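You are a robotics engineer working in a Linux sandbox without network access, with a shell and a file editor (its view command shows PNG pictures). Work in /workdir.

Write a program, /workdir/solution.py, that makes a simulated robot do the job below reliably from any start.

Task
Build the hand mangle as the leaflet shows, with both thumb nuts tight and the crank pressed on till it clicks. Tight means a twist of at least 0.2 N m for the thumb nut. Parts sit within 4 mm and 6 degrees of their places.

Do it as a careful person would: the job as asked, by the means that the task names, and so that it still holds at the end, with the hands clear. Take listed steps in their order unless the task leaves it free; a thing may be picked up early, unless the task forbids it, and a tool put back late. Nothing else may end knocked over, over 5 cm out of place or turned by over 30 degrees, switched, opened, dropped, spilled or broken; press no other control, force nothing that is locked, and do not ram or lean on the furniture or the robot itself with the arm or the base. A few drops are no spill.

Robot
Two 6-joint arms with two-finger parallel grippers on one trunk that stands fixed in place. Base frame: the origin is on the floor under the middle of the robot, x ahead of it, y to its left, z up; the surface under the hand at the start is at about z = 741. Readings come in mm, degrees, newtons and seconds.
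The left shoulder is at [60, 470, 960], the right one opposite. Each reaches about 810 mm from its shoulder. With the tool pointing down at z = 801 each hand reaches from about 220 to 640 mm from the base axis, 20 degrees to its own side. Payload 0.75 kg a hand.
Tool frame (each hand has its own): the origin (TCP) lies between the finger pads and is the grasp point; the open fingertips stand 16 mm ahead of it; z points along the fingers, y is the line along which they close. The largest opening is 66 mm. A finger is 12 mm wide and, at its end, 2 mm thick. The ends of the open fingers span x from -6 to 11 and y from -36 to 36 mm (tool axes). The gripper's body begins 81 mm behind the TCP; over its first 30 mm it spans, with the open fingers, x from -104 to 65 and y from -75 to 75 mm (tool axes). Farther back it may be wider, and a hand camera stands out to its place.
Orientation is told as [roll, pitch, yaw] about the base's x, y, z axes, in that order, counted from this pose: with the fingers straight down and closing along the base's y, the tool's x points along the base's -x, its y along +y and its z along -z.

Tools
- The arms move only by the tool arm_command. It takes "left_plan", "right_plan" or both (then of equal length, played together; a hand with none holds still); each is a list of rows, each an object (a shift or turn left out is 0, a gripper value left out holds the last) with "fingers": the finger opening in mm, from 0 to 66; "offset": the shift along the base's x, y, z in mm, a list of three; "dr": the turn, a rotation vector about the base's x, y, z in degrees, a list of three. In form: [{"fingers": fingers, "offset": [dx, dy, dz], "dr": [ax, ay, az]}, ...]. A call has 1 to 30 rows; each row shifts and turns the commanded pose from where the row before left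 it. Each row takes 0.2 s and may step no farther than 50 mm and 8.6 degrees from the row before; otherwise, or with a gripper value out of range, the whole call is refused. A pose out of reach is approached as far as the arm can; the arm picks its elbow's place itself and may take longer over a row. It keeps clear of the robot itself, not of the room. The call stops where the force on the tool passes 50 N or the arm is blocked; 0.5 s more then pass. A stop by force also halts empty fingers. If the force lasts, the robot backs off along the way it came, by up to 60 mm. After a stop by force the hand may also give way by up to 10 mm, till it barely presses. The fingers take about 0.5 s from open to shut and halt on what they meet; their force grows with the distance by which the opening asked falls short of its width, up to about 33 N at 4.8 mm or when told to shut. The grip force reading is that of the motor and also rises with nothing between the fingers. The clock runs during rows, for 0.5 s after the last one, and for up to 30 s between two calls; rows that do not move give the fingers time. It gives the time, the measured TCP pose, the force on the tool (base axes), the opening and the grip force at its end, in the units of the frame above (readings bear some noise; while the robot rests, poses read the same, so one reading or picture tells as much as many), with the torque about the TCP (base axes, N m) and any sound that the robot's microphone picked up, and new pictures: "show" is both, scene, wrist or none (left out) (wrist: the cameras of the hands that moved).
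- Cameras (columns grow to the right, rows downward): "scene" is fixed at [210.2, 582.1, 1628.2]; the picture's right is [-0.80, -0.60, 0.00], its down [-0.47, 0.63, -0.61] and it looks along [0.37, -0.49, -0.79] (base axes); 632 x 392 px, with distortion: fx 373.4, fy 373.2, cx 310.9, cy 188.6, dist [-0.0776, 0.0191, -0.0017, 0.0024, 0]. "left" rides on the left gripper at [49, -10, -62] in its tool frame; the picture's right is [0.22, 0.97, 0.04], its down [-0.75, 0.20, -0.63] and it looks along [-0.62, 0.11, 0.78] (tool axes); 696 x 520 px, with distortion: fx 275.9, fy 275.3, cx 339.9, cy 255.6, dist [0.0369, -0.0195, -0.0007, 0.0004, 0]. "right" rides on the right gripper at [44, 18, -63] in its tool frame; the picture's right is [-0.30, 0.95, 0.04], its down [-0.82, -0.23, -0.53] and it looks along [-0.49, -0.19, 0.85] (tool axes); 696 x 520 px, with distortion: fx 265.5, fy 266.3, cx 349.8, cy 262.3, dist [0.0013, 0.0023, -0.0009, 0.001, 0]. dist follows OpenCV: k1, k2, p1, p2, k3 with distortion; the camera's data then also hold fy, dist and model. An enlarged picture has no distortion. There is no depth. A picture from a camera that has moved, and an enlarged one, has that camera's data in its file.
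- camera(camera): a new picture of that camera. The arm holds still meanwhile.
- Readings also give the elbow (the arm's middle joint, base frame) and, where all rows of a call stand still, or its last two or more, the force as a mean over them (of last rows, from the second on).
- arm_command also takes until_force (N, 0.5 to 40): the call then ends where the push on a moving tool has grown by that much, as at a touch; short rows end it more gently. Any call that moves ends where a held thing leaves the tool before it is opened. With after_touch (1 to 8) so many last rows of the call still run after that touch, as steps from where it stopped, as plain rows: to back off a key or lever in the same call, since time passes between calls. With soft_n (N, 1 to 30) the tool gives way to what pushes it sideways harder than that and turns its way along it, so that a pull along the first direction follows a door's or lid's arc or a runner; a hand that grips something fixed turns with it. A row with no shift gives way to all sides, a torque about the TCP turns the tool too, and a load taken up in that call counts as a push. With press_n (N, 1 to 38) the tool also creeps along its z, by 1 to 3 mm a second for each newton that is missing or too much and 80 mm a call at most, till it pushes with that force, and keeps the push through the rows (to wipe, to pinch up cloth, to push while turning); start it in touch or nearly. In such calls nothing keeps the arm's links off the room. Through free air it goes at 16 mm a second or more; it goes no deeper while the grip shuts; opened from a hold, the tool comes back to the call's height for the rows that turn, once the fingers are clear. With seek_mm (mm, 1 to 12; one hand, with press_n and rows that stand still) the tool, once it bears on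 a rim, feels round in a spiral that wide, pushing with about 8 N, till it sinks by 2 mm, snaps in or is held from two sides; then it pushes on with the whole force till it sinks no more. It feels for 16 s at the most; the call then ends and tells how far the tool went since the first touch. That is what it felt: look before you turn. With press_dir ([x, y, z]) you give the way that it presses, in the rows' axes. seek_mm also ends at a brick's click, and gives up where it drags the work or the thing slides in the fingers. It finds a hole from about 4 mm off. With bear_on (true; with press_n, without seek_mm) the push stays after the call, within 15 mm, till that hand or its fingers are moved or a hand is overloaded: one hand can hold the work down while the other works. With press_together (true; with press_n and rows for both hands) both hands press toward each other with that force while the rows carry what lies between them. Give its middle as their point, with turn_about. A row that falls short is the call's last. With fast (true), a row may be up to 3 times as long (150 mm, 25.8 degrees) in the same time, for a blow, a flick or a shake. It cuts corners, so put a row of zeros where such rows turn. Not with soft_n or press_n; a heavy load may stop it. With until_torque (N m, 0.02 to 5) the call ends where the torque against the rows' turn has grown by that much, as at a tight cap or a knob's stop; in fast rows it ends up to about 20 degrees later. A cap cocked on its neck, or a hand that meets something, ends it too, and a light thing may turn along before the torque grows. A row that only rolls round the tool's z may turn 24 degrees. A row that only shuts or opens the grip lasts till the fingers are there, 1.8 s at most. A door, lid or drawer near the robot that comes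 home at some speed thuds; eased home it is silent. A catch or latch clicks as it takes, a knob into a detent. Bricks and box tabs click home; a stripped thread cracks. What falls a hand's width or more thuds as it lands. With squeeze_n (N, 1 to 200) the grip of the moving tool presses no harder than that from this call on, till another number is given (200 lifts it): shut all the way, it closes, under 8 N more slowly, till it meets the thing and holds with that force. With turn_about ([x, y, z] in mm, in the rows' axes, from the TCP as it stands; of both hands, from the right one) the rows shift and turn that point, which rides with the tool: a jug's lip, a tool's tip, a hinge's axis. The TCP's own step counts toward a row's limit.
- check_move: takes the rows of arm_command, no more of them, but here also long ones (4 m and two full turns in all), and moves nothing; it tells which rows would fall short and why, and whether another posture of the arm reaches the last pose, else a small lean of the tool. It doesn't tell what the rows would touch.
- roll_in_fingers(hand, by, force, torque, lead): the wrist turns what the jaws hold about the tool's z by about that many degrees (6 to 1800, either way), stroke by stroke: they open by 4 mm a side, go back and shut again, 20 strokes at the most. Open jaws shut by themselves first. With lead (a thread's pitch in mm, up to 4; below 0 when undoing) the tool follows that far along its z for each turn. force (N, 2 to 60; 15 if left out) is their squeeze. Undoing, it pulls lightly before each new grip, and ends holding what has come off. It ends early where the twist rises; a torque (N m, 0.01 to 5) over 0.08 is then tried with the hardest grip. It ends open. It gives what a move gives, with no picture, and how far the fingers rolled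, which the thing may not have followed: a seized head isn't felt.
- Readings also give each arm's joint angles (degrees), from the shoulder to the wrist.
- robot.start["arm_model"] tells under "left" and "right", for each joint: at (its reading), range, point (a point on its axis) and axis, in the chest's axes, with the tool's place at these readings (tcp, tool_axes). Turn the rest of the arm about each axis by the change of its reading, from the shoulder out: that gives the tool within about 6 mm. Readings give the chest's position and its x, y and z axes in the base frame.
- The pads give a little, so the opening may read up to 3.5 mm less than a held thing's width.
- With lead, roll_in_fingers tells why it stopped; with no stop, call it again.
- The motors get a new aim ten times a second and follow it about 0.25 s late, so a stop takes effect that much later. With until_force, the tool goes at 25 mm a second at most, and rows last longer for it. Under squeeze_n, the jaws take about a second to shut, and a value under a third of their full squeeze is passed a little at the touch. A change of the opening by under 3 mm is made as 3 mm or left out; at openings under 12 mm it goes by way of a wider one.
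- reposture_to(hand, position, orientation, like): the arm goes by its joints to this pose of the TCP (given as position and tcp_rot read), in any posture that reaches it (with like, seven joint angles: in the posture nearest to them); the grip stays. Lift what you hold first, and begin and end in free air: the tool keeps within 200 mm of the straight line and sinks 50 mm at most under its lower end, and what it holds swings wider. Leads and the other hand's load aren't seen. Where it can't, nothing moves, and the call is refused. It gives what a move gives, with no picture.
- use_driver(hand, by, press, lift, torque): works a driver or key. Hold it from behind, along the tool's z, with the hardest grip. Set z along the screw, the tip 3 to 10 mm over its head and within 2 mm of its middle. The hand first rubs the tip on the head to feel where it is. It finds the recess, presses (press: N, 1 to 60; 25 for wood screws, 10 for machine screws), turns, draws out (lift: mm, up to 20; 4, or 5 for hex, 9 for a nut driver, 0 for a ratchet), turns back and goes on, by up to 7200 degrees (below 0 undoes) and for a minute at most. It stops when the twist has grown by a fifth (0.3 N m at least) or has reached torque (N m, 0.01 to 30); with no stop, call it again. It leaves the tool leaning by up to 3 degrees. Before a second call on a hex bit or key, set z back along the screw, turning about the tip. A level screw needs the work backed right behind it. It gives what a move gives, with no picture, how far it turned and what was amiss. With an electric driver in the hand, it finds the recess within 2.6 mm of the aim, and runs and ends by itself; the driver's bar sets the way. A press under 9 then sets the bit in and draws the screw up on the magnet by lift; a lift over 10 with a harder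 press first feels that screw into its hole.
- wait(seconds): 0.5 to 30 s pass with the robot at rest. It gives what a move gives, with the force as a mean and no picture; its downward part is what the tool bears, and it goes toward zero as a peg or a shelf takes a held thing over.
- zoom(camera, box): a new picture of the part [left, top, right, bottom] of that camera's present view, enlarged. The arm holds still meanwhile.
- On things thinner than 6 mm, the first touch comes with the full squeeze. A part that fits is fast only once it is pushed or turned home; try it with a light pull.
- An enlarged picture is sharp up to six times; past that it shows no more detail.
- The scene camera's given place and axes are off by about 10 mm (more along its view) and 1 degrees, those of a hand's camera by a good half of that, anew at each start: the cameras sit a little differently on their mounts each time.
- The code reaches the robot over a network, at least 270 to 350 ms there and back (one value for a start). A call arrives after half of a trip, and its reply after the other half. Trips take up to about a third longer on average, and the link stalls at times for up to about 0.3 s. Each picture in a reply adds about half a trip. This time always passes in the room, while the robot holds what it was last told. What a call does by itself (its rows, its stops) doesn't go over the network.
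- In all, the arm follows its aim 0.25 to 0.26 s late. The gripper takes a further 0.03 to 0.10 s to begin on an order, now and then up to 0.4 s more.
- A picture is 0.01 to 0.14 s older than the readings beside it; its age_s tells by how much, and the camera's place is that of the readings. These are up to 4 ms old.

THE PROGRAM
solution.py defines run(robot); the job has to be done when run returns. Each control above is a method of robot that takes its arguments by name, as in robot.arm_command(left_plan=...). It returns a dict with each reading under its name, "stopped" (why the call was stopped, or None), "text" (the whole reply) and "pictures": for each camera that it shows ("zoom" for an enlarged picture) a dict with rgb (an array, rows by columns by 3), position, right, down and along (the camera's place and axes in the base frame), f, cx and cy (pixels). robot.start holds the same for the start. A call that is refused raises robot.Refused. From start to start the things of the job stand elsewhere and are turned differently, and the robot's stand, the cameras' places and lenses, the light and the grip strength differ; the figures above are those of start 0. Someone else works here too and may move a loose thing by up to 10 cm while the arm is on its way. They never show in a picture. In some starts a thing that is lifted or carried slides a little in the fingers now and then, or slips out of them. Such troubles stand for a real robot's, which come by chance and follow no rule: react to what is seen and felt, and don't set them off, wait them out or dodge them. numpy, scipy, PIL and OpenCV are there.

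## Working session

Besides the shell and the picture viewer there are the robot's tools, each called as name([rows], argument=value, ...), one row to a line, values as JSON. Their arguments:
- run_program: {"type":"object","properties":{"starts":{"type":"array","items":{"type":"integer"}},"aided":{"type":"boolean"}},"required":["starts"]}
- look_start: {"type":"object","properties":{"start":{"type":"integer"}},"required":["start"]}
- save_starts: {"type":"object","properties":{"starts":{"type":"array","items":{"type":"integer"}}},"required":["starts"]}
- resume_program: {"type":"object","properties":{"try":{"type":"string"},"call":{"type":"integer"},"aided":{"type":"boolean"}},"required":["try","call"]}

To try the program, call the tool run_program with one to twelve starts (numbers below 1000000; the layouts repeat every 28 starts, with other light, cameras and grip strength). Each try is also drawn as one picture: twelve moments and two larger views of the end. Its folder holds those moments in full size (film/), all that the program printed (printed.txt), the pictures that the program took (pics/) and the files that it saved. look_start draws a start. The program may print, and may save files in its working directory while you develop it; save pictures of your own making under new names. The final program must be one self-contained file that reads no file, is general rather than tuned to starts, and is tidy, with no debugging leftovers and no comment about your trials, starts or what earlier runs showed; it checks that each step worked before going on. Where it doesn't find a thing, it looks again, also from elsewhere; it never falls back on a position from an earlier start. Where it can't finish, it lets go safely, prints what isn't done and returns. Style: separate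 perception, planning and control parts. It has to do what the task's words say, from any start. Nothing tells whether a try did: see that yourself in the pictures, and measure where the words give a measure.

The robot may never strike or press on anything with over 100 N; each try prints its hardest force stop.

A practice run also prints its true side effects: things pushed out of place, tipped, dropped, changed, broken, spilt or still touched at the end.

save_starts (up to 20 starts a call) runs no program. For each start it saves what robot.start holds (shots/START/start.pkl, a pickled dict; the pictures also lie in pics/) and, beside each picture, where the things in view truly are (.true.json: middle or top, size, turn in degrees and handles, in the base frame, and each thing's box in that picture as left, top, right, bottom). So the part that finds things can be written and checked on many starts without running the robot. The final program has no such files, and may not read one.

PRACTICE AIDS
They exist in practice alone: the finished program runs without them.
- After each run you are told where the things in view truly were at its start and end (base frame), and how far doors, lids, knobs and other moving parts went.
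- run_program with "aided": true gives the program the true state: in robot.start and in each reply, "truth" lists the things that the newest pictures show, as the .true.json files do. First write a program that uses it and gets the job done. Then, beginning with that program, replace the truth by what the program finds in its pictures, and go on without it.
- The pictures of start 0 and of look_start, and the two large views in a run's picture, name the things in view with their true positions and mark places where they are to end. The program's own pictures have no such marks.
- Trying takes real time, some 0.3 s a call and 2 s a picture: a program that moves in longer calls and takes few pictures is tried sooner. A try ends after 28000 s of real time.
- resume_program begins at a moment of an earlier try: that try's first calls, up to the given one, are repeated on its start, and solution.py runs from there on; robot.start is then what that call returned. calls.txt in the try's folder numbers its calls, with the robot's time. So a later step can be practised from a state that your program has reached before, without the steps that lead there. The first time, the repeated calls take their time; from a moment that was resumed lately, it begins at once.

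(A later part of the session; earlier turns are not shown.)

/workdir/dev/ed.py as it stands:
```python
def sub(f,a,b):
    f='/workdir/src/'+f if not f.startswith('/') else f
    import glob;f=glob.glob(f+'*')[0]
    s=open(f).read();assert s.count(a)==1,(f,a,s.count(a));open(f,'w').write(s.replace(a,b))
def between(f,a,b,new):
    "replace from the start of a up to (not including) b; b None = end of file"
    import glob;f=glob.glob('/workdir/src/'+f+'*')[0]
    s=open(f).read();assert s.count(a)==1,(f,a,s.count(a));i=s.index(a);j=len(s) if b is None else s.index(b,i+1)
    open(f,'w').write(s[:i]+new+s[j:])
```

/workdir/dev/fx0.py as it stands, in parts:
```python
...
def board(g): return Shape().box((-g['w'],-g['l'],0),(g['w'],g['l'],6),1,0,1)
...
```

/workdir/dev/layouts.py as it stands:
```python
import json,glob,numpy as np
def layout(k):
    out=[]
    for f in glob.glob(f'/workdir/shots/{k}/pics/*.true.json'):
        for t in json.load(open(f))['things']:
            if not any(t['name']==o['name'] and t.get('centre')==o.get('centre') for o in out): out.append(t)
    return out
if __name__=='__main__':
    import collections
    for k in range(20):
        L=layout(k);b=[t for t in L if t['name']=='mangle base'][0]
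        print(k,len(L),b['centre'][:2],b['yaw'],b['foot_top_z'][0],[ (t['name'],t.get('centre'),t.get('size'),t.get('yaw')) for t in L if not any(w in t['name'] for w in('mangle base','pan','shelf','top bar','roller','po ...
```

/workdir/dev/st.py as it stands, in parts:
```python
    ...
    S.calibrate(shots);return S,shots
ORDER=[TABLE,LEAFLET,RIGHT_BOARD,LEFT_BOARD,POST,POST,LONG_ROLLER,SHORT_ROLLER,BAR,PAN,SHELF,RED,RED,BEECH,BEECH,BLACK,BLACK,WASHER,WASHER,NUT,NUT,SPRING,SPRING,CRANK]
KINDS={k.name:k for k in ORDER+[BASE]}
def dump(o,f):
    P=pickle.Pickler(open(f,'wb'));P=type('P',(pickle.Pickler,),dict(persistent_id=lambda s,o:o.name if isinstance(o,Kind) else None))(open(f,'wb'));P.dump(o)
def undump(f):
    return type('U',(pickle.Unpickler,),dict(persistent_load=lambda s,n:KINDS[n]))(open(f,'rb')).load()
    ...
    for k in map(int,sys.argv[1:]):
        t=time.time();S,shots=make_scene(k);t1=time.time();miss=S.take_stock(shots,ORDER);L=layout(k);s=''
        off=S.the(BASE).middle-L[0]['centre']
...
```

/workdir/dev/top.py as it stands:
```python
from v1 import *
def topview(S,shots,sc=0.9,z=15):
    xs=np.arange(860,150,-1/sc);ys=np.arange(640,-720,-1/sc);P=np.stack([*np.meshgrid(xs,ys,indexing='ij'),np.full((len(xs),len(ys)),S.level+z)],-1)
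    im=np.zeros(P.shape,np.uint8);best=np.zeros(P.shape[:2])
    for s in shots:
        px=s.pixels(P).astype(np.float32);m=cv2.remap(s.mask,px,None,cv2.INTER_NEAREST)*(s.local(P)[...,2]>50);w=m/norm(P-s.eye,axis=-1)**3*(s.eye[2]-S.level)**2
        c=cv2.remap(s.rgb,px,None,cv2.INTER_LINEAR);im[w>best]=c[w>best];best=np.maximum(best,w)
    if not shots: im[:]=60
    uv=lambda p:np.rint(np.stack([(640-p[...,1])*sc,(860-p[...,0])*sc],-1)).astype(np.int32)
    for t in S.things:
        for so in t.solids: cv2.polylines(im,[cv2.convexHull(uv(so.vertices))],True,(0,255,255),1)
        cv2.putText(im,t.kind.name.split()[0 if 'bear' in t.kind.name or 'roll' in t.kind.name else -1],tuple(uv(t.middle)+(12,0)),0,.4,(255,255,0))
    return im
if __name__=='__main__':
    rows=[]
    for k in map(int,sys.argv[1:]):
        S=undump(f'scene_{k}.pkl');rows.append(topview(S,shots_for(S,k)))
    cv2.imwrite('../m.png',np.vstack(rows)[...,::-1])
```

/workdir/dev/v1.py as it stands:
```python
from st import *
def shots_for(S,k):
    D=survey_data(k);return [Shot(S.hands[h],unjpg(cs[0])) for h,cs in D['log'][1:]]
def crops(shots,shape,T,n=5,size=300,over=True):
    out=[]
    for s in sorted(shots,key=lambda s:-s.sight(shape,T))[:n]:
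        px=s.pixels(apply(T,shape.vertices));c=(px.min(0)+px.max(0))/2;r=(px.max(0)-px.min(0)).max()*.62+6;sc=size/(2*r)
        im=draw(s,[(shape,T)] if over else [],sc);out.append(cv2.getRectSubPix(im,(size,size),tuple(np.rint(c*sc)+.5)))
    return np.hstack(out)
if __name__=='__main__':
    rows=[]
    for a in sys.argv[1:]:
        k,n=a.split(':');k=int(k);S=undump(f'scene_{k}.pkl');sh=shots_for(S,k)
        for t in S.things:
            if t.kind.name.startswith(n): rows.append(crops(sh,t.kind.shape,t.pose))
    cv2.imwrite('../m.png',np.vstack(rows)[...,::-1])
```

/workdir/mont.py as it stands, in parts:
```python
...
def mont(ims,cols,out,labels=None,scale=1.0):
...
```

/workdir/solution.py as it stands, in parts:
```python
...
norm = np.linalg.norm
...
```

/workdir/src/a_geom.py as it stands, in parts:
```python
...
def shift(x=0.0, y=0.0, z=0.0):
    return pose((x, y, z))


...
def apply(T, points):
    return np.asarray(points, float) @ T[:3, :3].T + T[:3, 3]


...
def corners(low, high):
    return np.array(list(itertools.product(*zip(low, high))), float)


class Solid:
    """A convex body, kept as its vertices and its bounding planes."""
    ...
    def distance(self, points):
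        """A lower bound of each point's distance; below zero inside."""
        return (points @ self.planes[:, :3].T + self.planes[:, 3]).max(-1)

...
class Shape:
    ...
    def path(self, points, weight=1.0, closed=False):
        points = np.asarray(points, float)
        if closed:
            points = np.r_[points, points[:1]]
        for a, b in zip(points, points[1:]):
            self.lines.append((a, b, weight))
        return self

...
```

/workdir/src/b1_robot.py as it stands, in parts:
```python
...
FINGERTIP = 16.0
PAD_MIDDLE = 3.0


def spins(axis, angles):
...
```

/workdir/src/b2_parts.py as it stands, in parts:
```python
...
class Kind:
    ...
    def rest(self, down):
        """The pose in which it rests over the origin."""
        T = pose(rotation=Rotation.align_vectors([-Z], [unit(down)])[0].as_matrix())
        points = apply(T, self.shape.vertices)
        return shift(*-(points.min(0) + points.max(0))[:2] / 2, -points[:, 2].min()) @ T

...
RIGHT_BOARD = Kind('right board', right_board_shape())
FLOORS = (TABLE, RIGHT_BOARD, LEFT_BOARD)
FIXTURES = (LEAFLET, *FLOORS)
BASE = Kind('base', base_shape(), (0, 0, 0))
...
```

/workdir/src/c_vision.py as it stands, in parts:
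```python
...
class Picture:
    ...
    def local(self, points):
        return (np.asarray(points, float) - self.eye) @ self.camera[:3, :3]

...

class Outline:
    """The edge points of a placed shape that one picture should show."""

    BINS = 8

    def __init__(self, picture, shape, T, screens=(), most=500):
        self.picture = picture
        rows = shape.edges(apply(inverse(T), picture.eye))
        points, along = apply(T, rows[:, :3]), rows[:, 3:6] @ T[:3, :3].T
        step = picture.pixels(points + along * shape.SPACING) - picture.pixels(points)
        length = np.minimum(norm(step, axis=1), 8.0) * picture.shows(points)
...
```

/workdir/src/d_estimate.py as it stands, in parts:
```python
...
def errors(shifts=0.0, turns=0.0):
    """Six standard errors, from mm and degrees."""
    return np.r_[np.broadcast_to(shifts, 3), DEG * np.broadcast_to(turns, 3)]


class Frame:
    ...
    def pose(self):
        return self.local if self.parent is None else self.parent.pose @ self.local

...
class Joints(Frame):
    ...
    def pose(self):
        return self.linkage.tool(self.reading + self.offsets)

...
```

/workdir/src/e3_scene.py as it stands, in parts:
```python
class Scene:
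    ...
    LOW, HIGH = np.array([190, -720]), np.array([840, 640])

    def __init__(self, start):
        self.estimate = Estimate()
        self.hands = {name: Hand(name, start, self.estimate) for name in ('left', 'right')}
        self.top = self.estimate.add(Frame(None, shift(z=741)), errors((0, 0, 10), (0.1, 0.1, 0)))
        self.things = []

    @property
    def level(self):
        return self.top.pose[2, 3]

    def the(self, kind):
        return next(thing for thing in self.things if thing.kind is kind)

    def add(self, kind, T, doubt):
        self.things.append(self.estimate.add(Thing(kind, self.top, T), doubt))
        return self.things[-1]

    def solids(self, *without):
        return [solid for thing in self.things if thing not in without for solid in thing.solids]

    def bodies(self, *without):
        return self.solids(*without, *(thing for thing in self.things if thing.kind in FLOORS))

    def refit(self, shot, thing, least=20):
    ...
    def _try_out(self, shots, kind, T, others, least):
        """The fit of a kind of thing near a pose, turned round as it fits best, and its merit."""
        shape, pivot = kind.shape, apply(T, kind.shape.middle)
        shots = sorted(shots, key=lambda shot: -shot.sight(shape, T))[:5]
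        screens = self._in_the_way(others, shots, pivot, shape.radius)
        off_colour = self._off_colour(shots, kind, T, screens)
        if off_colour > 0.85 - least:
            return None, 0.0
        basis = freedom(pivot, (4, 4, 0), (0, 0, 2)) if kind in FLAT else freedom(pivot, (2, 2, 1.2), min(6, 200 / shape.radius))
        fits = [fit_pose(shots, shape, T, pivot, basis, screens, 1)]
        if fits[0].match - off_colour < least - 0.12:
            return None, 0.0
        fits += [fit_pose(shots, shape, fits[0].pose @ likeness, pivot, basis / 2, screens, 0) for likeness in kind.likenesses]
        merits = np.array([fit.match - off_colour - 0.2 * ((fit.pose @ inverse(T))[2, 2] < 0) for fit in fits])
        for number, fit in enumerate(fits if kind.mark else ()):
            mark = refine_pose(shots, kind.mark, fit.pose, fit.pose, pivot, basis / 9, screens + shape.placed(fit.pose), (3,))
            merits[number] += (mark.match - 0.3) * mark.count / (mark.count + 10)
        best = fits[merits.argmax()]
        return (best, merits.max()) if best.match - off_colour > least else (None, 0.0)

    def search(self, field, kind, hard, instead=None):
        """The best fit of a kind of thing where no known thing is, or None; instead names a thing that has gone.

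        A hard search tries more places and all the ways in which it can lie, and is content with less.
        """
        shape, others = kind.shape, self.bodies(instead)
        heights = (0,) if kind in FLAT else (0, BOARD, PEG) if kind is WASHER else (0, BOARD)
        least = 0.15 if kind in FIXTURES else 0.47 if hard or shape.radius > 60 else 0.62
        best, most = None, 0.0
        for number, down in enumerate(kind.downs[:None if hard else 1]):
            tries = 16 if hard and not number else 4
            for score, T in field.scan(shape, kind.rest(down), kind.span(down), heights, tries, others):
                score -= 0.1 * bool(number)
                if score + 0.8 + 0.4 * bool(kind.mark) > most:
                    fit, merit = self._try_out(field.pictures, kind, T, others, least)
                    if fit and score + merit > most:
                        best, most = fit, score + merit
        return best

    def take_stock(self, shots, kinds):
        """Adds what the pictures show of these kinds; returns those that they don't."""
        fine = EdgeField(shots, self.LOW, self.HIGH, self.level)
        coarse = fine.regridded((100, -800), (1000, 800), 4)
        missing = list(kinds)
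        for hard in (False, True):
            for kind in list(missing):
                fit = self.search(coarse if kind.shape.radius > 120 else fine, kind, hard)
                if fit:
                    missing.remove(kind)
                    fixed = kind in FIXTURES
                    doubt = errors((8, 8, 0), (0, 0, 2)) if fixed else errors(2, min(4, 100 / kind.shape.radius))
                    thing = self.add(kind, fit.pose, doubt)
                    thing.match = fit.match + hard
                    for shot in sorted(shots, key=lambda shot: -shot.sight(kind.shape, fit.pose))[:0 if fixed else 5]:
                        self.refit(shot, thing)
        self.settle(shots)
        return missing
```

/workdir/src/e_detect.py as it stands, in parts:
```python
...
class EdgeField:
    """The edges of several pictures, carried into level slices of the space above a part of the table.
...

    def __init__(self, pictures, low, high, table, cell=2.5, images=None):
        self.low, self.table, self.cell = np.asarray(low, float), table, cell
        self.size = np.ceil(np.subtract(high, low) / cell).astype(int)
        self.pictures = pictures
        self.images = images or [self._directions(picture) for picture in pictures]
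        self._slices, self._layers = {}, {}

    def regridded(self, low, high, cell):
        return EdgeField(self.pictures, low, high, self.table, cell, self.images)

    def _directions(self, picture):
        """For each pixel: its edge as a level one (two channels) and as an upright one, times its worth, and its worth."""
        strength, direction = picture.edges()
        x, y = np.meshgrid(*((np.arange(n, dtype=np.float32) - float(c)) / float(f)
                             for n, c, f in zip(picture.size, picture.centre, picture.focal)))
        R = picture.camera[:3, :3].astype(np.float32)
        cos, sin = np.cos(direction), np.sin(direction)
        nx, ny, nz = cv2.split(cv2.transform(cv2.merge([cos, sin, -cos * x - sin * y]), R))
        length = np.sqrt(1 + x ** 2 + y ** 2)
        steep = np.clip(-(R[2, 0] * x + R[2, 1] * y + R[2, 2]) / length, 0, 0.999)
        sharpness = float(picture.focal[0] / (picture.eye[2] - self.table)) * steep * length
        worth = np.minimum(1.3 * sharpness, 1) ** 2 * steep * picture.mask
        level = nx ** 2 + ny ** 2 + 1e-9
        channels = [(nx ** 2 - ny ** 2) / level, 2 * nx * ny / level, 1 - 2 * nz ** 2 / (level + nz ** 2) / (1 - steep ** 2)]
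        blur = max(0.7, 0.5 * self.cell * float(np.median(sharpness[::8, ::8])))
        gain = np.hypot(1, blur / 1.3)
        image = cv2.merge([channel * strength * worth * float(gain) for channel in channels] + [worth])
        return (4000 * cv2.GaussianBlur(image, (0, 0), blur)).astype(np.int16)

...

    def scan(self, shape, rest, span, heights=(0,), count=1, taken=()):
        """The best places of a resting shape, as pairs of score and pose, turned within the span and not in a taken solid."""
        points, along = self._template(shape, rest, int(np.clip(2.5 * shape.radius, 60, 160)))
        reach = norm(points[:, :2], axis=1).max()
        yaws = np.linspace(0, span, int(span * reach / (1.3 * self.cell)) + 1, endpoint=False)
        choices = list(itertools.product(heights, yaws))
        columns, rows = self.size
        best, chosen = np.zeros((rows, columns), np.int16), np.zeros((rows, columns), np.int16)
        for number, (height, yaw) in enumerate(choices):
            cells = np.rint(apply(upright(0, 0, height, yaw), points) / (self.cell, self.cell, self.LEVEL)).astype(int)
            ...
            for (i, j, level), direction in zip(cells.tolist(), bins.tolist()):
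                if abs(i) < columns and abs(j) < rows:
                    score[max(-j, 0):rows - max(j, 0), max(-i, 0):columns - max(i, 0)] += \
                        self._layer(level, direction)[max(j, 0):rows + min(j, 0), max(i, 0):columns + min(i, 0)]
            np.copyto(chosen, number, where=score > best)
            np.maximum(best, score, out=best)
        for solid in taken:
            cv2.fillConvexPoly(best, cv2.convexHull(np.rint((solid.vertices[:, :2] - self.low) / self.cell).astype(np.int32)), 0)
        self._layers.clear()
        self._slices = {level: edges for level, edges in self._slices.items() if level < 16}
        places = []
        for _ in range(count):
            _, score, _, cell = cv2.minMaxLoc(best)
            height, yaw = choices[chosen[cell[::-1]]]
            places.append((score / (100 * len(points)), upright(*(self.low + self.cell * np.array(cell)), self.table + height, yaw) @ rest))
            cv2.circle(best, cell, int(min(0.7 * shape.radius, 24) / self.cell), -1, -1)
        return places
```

View /workdir/m.png

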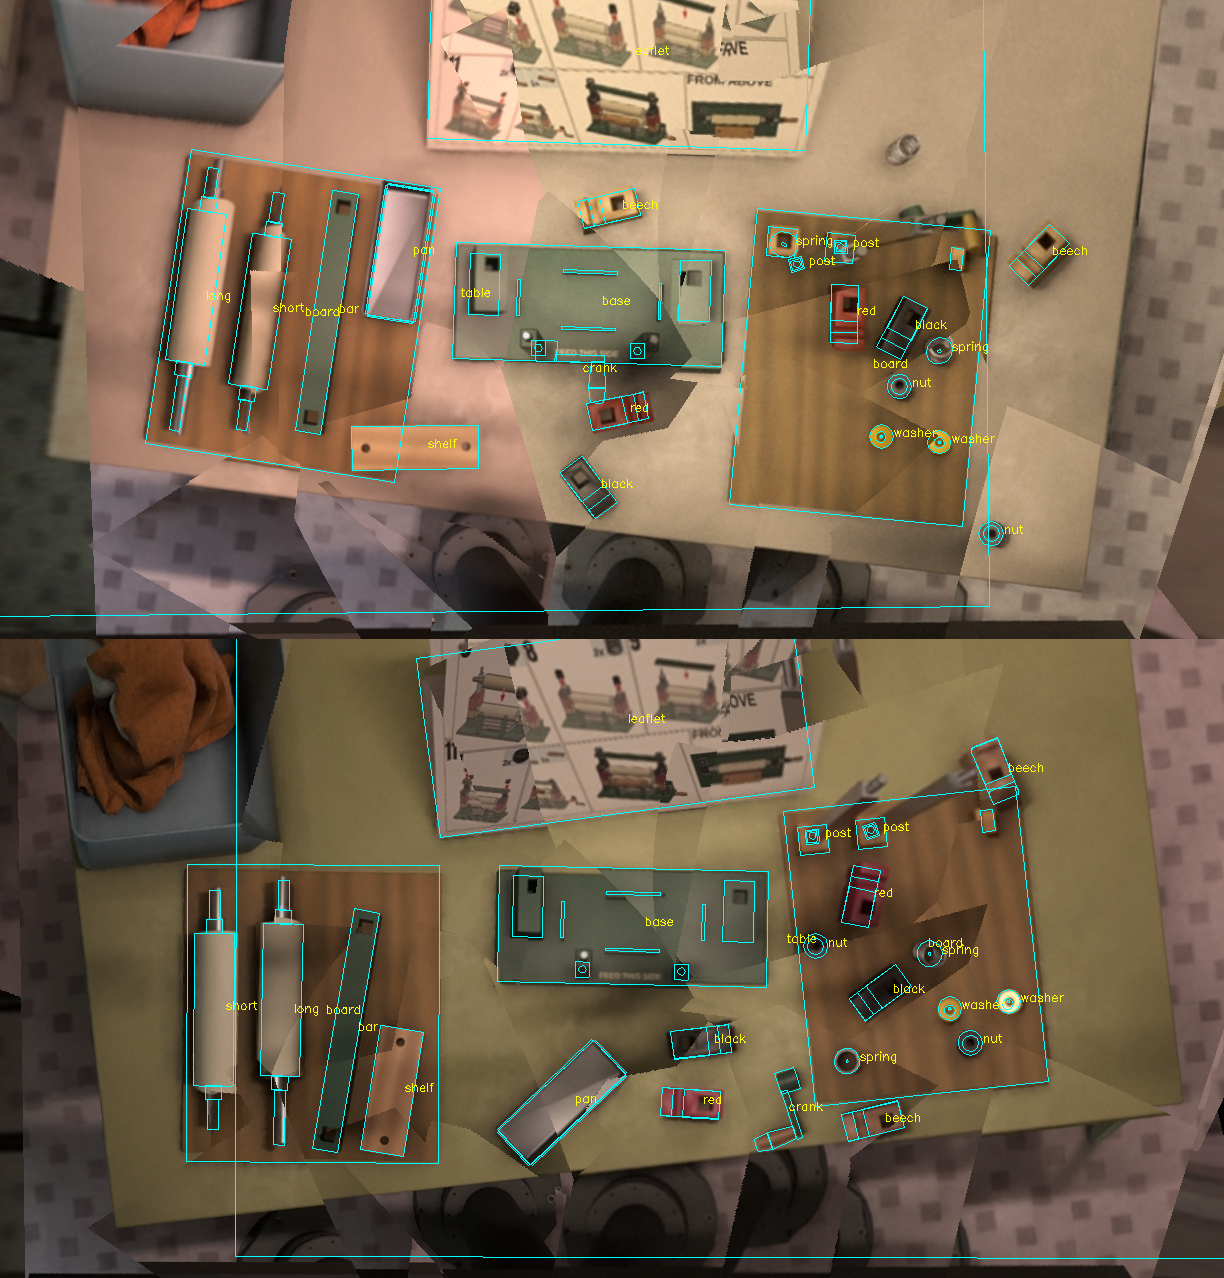

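```bash
cd /workdir/dev; python - <<'E'
from ed import *
between('c_vision',"    @property\n    def mask","\n\nclass Outline",'''    def mask(self, solids=()):
        """0 where the picture shows the camera's own hand or one of these solids, 1 elsewhere."""
        mask = np.zeros(self.size[::-1], np.uint8)
        mask[self.border:-self.border, self.border:-self.border] = 1
        for points in [solid.vertices for solid in self.screens] + [self.local(solid.vertices) for solid in solids]:
            if points[:, 2].min() < 3:
                shares = np.linspace(0, 1, 17)[:, None, None, None]
                points = (shares * points[:, None] + (1 - shares) * points).reshape(-1, 3)
                points = points[points[:, 2] > 3]
            if len(points):
                pixels = points[:, :2] / points[:, 2:] * self.focal + self.centre
                cv2.fillConvexPoly(mask, cv2.convexHull(pixels.astype(np.int32)), 0)
        return cv2.erode(mask, np.ones((7, 7)))
''')
sub('e_detect',"table, cell=2.5, images=None):","table, cell=2.5, known=(), images=None):")
sub('e_detect',"[self._directions(picture) for","[self._directions(picture, picture.mask([STAND, *known])) for")
sub('e_detect',"cell, self.images)","cell, images=self.images)")
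sub('e_detect',"def _directions(self, picture):","def _directions(self, picture, mask):")
sub('e_detect',"steep * picture.mask\n","steep * mask\n")
sub('b1_robot',"PAD_MIDDLE = 3.0\n","PAD_MIDDLE = 3.0\nSTAND = Solid(corners((-200, -700, 765), (183, 700, 835)))\n")
sub('e3_scene',"""        return self.solids(*without, *(thing for thing in self.things if thing.kind in FLOORS))
""","""        \"\"\"The solids that stand out from the table and the boards.\"\"\"
        return [solid for thing in self.things if thing not in without for solid in thing.solids[thing.kind in FLOORS:]]
""")
sub('e3_scene',"""        if off_colour > 0.85 - least:
""","""        if off_colour > 0.85 - least or any(solid.distance(apply(T, shape.core)).min() < -2 for solid in screens):
""")
sub('e3_scene',"""        fine = EdgeField(shots, self.LOW, self.HIGH, self.level)
        coarse = fine.regridded((100, -800), (1000, 800), 4)
        missing = list(kinds)
        for hard in (False, True):
""","""        missing = list(kinds)
        for hard in (False, False, True):
            if not missing:
                break
            fine = EdgeField(shots, self.LOW, self.HIGH, self.level, known=self.bodies())
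            coarse = fine.regridded((100, -800), (1000, 800), 4)
""")
E
sed -i 's/s.mask,/s.mask(),/' top.py
(python st.py 0 1 2 3 5 > o1.txt 2>&1 &  python st.py 6 8 13 15 18 > o2.txt 2>&1; wait); cat o1.txt o2.txt | sed 's/squt.*wasr/../'
python - <<'E'
from top import *
ims=[]
for k in (0,1,2,3,5,6,8,13,15,18):
    S=undump(f'scene_{k}.pkl');ims.append(topview(S,shots_for(S,k),.55))
mont(ims,2,'../m.png')
E
```

```text
Traceback (most recent call last):
  File "/workdir/dev/st.py", line 1, in <module>
    from lib import *
  File "/workdir/dev/lib.py", line 66, in <module>
    if os.path.exists('/workdir/m.png'): os.remove('/workdir/m.png')
                                         ~~~~~~~~~^^^^^^^^^^^^^^^^^^
FileNotFoundError: [Errno 2] No such file or directory: '/workdir/m.png'
6 3+42 s 281 MB ['square post', 'square post']  tabe 33 leat 62 rigd 72 lefd 59 lonr 58(5) shor 60(4) topr 83(4) drin 75(5) feef 71(3) redg 81(4) beeg 75(6) beeg 77(6) blag 78(4) blag 75(4) thut 77 thut 70 preg 70(5) preg 64(226) crak 68 redg 182(3) wasr 162(4) wasr 154(63)
8 3+41 s 283 MB ['square post', 'square post']  tabe 40 leat 46 rigd 57 lefd 45 lonr 51(0) shor 66(2) topr 68(1) drin 58(5) feef 57(0) redg 69(1) redg 78(1) beeg 79(0) beeg 63(3) blag 74(3) blag 71(1) thut 77 thut 76 crak 66 wasr 156(2) wasr 159(65) preg 162(1) preg 154(216)
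13 3+25 s 284 MB []  tabe 43 leat 55 rigd 71 lefd 71 .. 161(64)
15 3+39 s 284 MB ['square post']  tabe 33 leat 44 rigd 69 lefd 60 .. 151(62)
18 3+40 s 284 MB ['square post', 'square post']  tabe 34 leat 41 rigd 69 lefd 66 lonr 58(0) shor 67(1) topr 81(0) drin 71(2) feef 71(0) redg 78(0) redg 78(0) beeg 80(0) beeg 75(0) blag 83(0) blag 79(0) thut 77 thut 81 preg 70(114) preg 71(0) crak 74 wasr 74(63) wasr 161(1)
```

View /workdir/m.png

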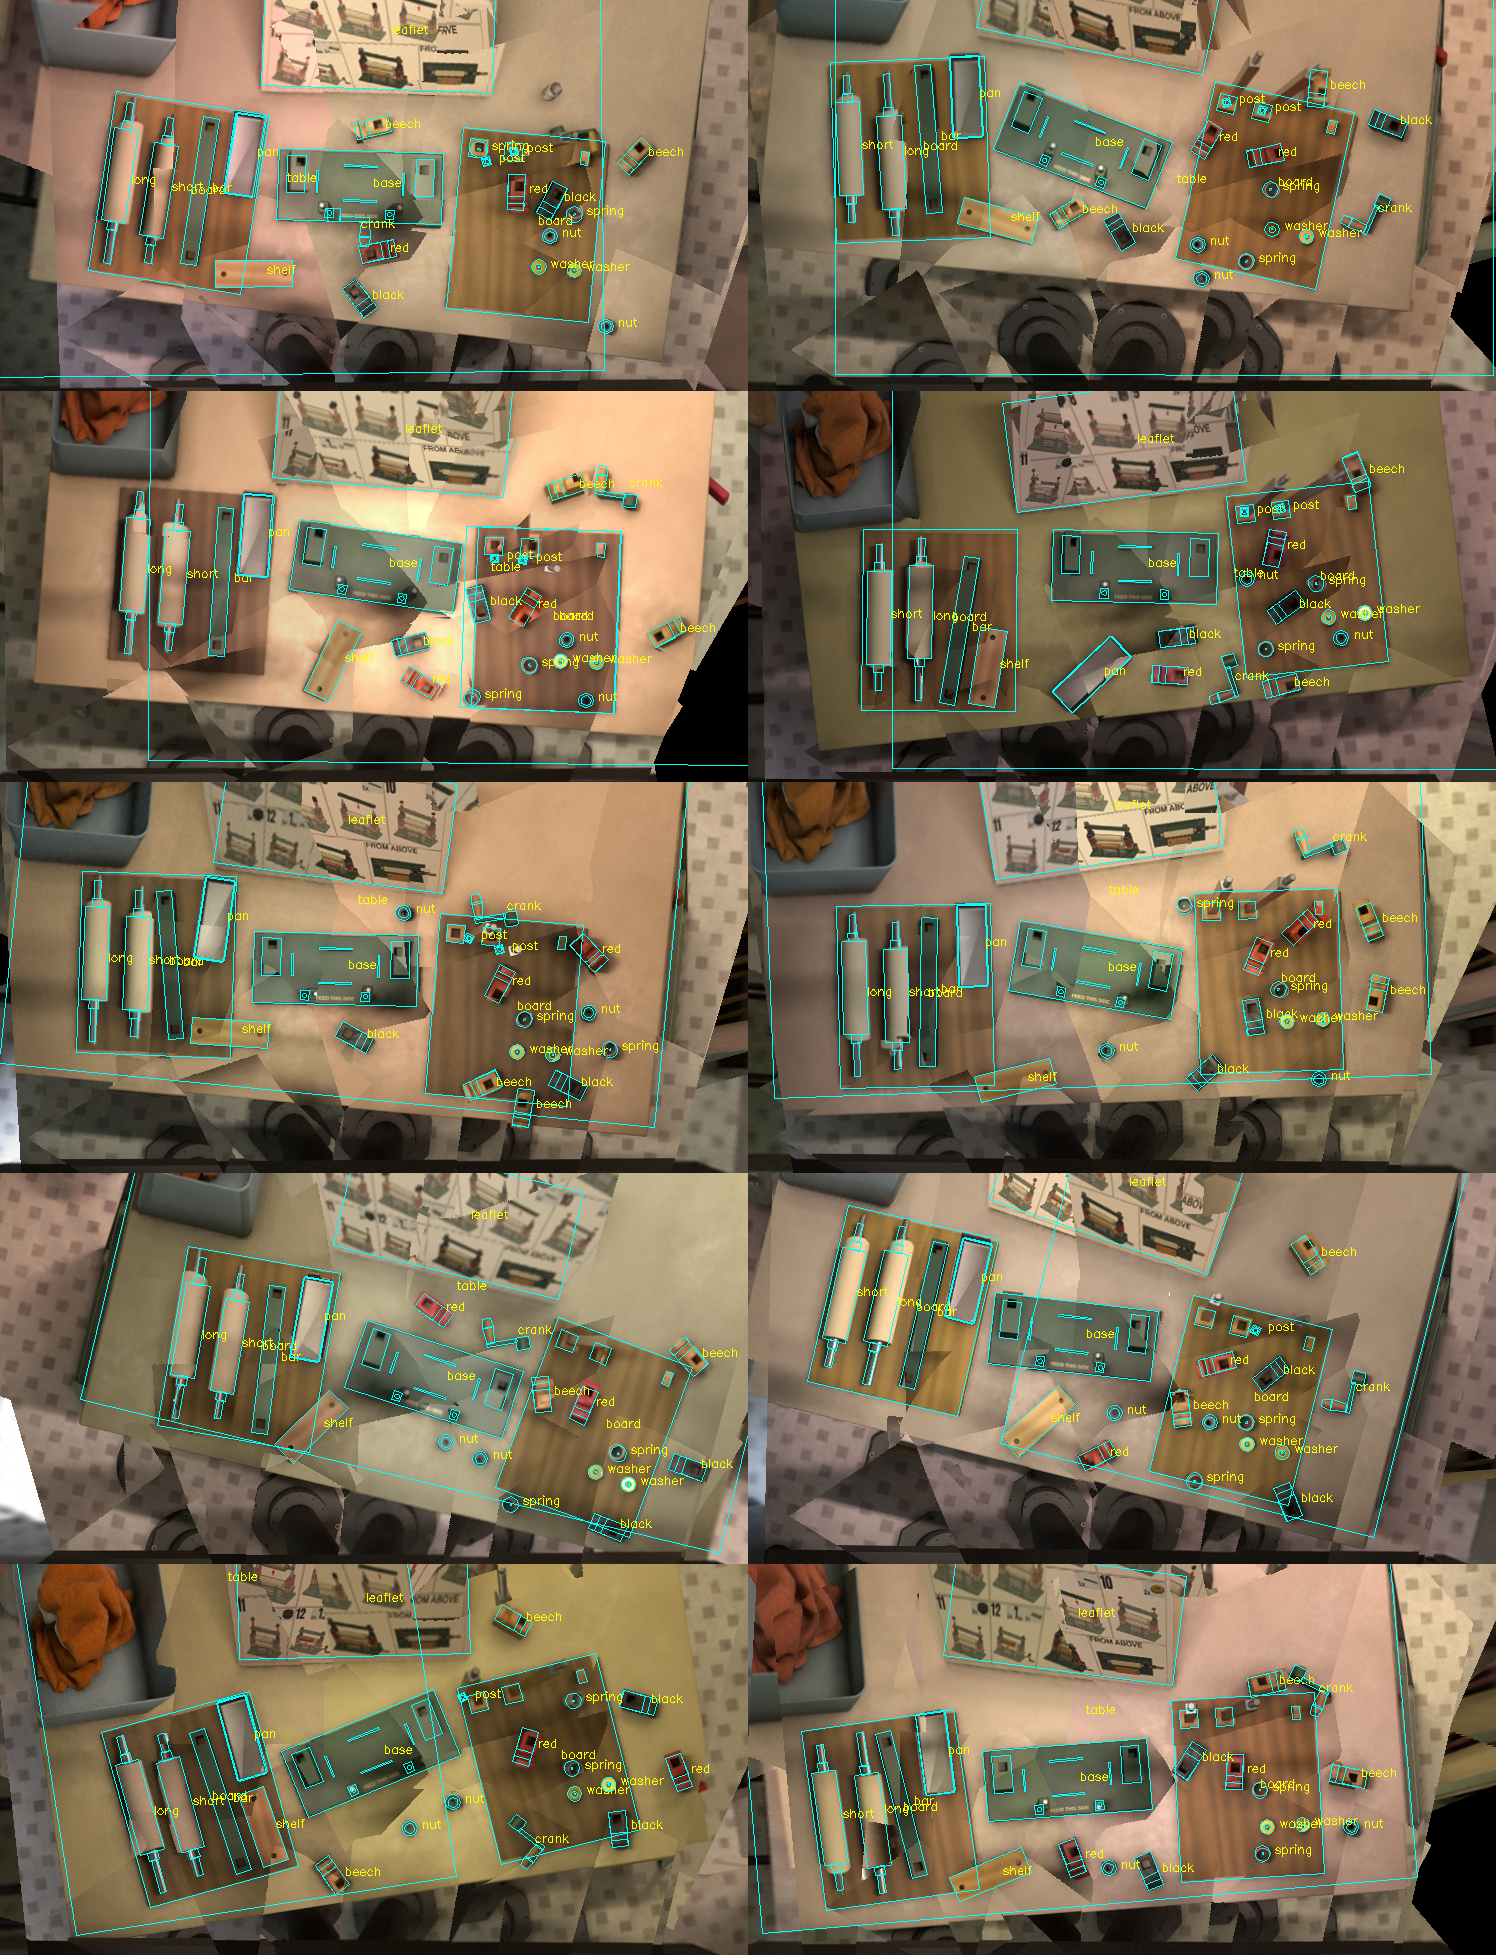

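```bash
cd /workdir/dev; python - <<'E'
from ed import *
sub('/workdir/dev/lib.py',"if os.path.exists('/workdir/m.png'): os.remove('/workdir/m.png')","os.system('rm -f /workdir/m.png')")
sub('e_detect',"count=1, taken=()):","count=1, taken=(), near=None):")
sub('e_detect','''pairs of score and pose, turned within the span and not in a taken solid."""''','''pairs of score and pose.

        It is turned within the span, lies in no taken solid, and within near (a centre and a radius) if that is given.
        """''')
sub('e_detect',"        self._layers.clear()\n","""        if near:
            best[norm(self.low + self.cell * np.indices(self.size).T - near[0][:2], axis=2) > near[1]] = 0
        self._layers.clear()
""")
sub('e3_scene',"""        shape, others = kind.shape, self.bodies(instead)
""","""        boards = [thing for thing in self.things if thing.kind in BOARDS]
        shape, others = kind.shape, self.bodies(instead, *(boards if kind in (POST, WASHER) else ()))
        if kind in FLOORS:
            others = [] if kind is TABLE else [board.solids[0] for board in boards]
""")
sub('e3_scene',"hard, instead=None):","hard, instead=None, near=None):")
sub('e3_scene',"heights, tries, others):","heights, tries, others, near):")
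sub('e3_scene',"fine, kind, hard)","fine, kind, hard, near=(self.the(BASE).middle + 90 * X, 130) if kind is TABLE else None)")
sub('b2_parts',"FLOORS = (TABLE, RIGHT_BOARD, LEFT_BOARD)\n","BOARDS = (RIGHT_BOARD, LEFT_BOARD)\nFLOORS = (TABLE, *BOARDS)\n")
E
(python st.py 0 1 2 3 5 > o1.txt 2>&1 &  python st.py 6 8 13 15 18 > o2.txt 2>&1; wait); cat o1.txt o2.txt | sed 's/lonr.*wasr/../'
cat > tops.py <<'E'
from top import *
ims=[]
for k in map(int,sys.argv[1:]):
    S=undump(f'scene_{k}.pkl');ims.append(topview(S,shots_for(S,k),.5,3))
mont(ims,2,'../m.png')
E
python tops.py 0 1 2 3 13 15
```

```text
0 3+32 s 278 MB []  tabe 32 leat 58 rigd 47 lefd 61 squt 65(2) squt 62(2) .. 75(1) thut 73 thut 75 preg 67(1) crak 62 preg 65(230)
1 3+31 s 278 MB []  tabe 28 leat 44 rigd 58 lefd 53 squt 63(1) squt 57(1) .. 69(63) thut 75 thut 76 preg 66(1) preg 63(139) crak 63
2 4+33 s 278 MB []  tabe 32 leat 42 rigd 66 lefd 42 squt 67(2) squt 68(3) .. 80(2) thut 73 thut 72 preg 64(3) crak 71 preg 160(116)
3 3+42 s 280 MB []  tabe 36 leat 44 rigd 38 lefd 39 squt 62(1) squt 62(3) .. 67(2) thut 77 thut 78 preg 69(152) preg 65(2) crak 70 beeg 155(3)
5 3+32 s 280 MB []  tabe 34 leat 48 rigd 49 lefd 50 squt 61(3) squt 61(2) .. 78(1) thut 80 thut 69 preg 72(2) preg 66(166) crak 75
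6 3+36 s 276 MB []  tabe 44 leat 62 rigd 72 lefd 58 squt 66(4) squt 69(4) .. 72(63) thut 80 thut 71 preg 71(5) preg 63(227) crak 69 redg 183(3)
8 3+33 s 281 MB []  tabe 40 leat 46 rigd 57 lefd 45 squt 66(1) squt 64(1) .. 74(65) thut 78 thut 75 crak 66 preg 161(0) preg 156(216)
13 3+31 s 281 MB []  tabe 40 leat 55 rigd 71 lefd 71 squt 70(2) squt 68(2) .. 78(3) thut 76 thut 77 preg 68(4) preg 65(146) crak 64
15 3+34 s 281 MB []  tabe 27 leat 44 rigd 69 lefd 60 squt 68(0) squt 66(1) .. 65(62) thut 77 thut 76 preg 65(4) preg 63(119) crak 63
18 3+31 s 281 MB []  tabe 34 leat 41 rigd 69 lefd 65 squt 65(0) squt 54(1) .. 76(64) thut 79 thut 82 preg 70(114) preg 72(0) crak 74
```

View /workdir/m.png

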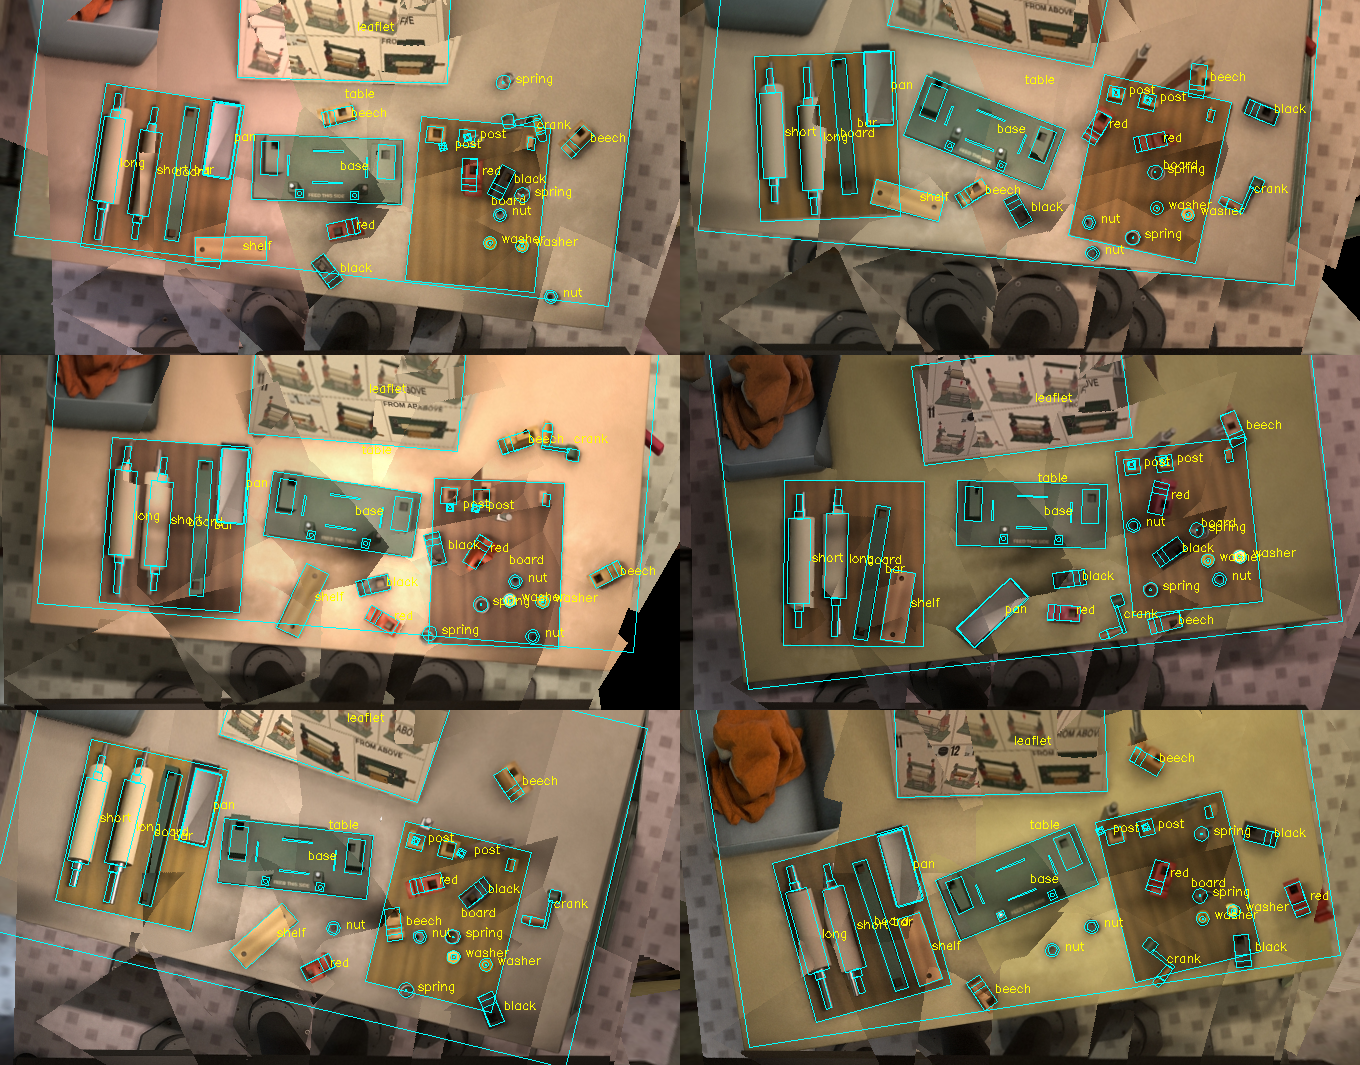

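```bash
cd /workdir/dev; python - <<'E'
from ed import *
sub('e3_scene',"""        if kind in FLOORS:
            others = [] if kind is TABLE else [board.solids[0] for board in boards]
""","""        if kind in BOARDS:
            others = [board.solids[0] for board in boards]
""")
sub('e3_scene',", near=(self.the(BASE).middle + 90 * X, 130) if kind is TABLE else None)",")")
open('/workdir/src/e3_scene.py','a').write('''
    def find_table(self, shots):
        field = EdgeField(shots, (100, -850), (1000, 850), self.level, 5, self.solids())
        near = np.mean([self.the(kind).middle for kind in BOARDS], 0) + 130 * X
        T = field.scan(TABLE.shape, TABLE.rest(-Z), 2 * np.pi, near=(near, 110))[0][1]
        self.add(TABLE, T, errors())
''')
sub('/workdir/dev/st.py',"ORDER=[TABLE,","ORDER=[")
sub('/workdir/dev/st.py',"ORDER+[BASE]","ORDER+[BASE,TABLE]")
sub('/workdir/dev/st.py',"L=layout(k);s=''","S.find_table(shots);S.things[-1].match=0;L=layout(k);s=''")
E
(python st.py 0 1 2 3 5 > o1.txt 2>&1 &  python st.py 6 8 13 15 18 > o2.txt 2>&1; wait); cat o1.txt o2.txt | cut -c1-40
sed -i 's/,.5,3))/,.4,0))/; s/mont(ims,2/mont(ims,3/' tops.py; python tops.py 0 1 2 3 5 6 8 13 15 18
```

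```text
0 3+35 s 275 MB []  leat 58 rigd 47 lefd
1 3+28 s 275 MB []  leat 44 rigd 58 lefd
2 3+30 s 285 MB []  leat 42 rigd 66 lefd
3 3+37 s 285 MB []  leat 44 rigd 38 lefd
5 3+25 s 285 MB []  leat 48 rigd 49 lefd
6 3+32 s 281 MB []  leat 62 rigd 72 lefd
8 3+30 s 282 MB []  leat 46 rigd 57 lefd
13 3+27 s 282 MB []  leat 55 rigd 71 lef
15 3+28 s 282 MB []  leat 44 rigd 69 lef
18 3+27 s 282 MB []  leat 41 rigd 69 lef
```

View /workdir/m.png

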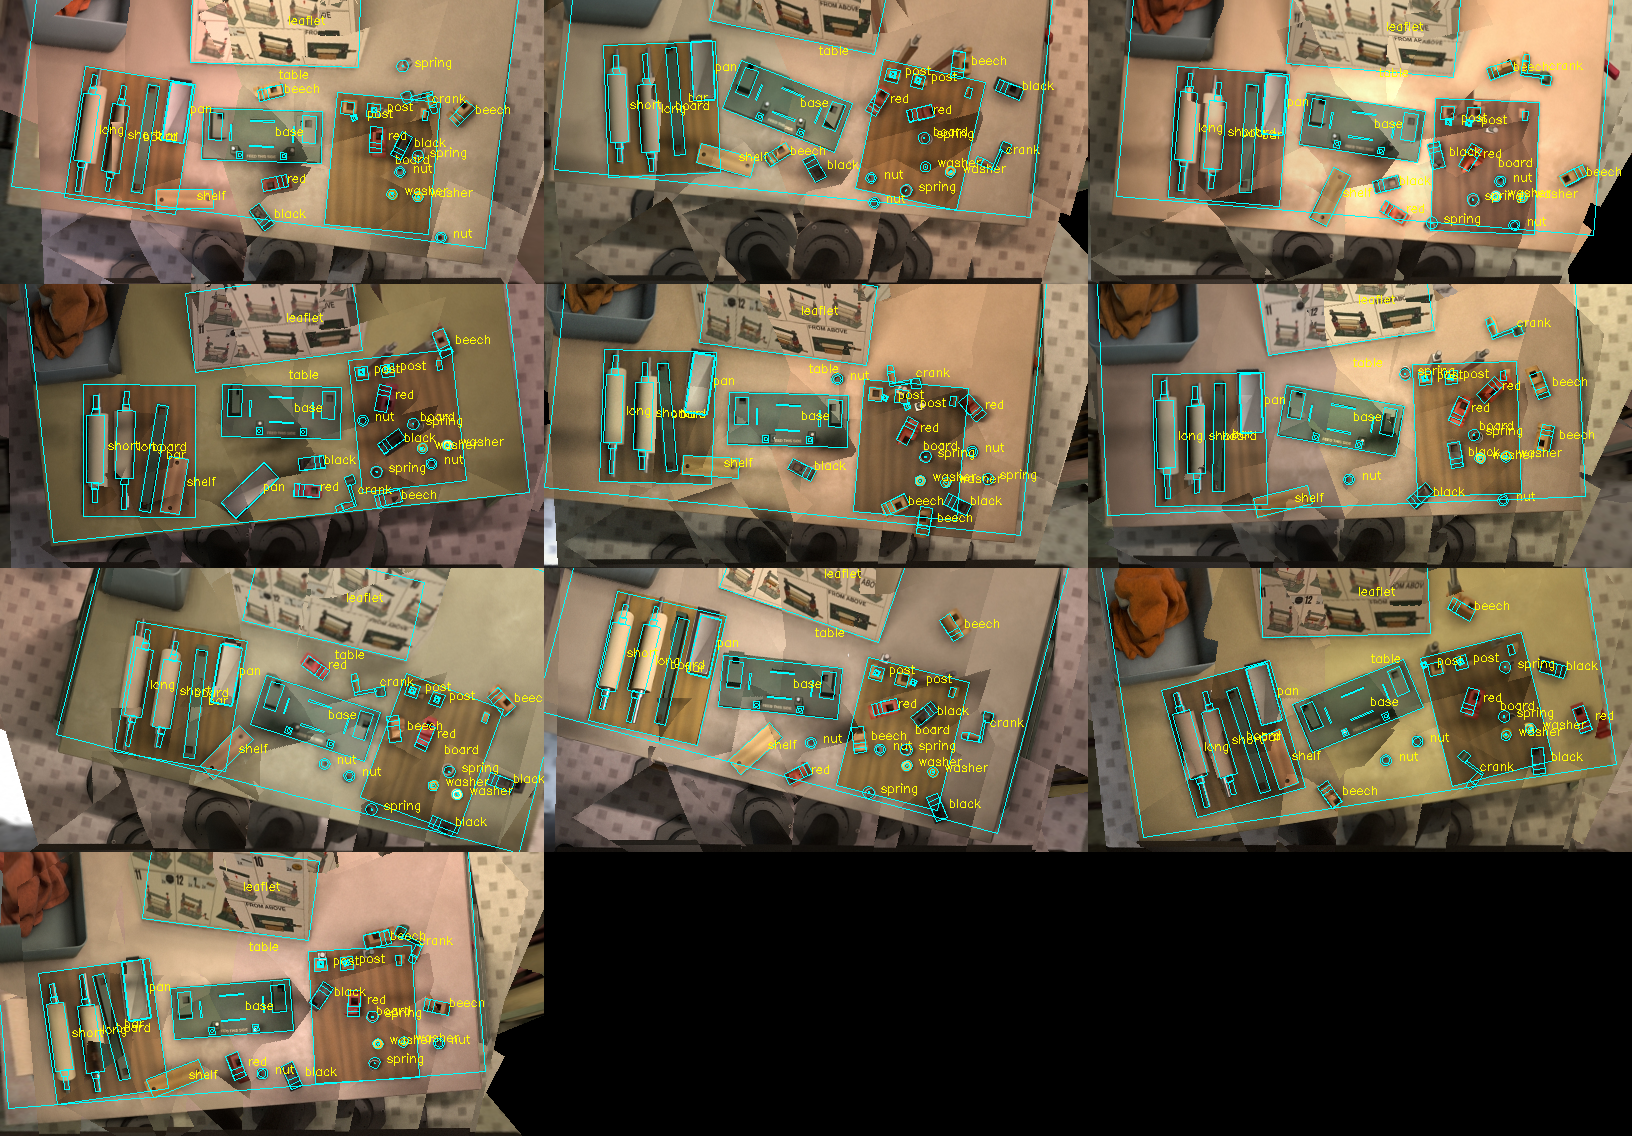

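```bash
cd /workdir/dev; python - <<'E'
from ed import *
sub('e3_scene',"TABLE.rest(-Z), 2","shift(y=-350), 2")
E
cat > retable.py <<'E'
from v1 import *
for k in (0,1,2,3,5,6,8,13,15,18):
    S=undump(f'scene_{k}.pkl');S.things.pop();S.find_table(shots_for(S,k));dump(S,f'scene_{k}.pkl')
E
python retable.py;  python tops.py 0 1 2 3 5 6 8 13 15 18
```

```text
(no output)
```

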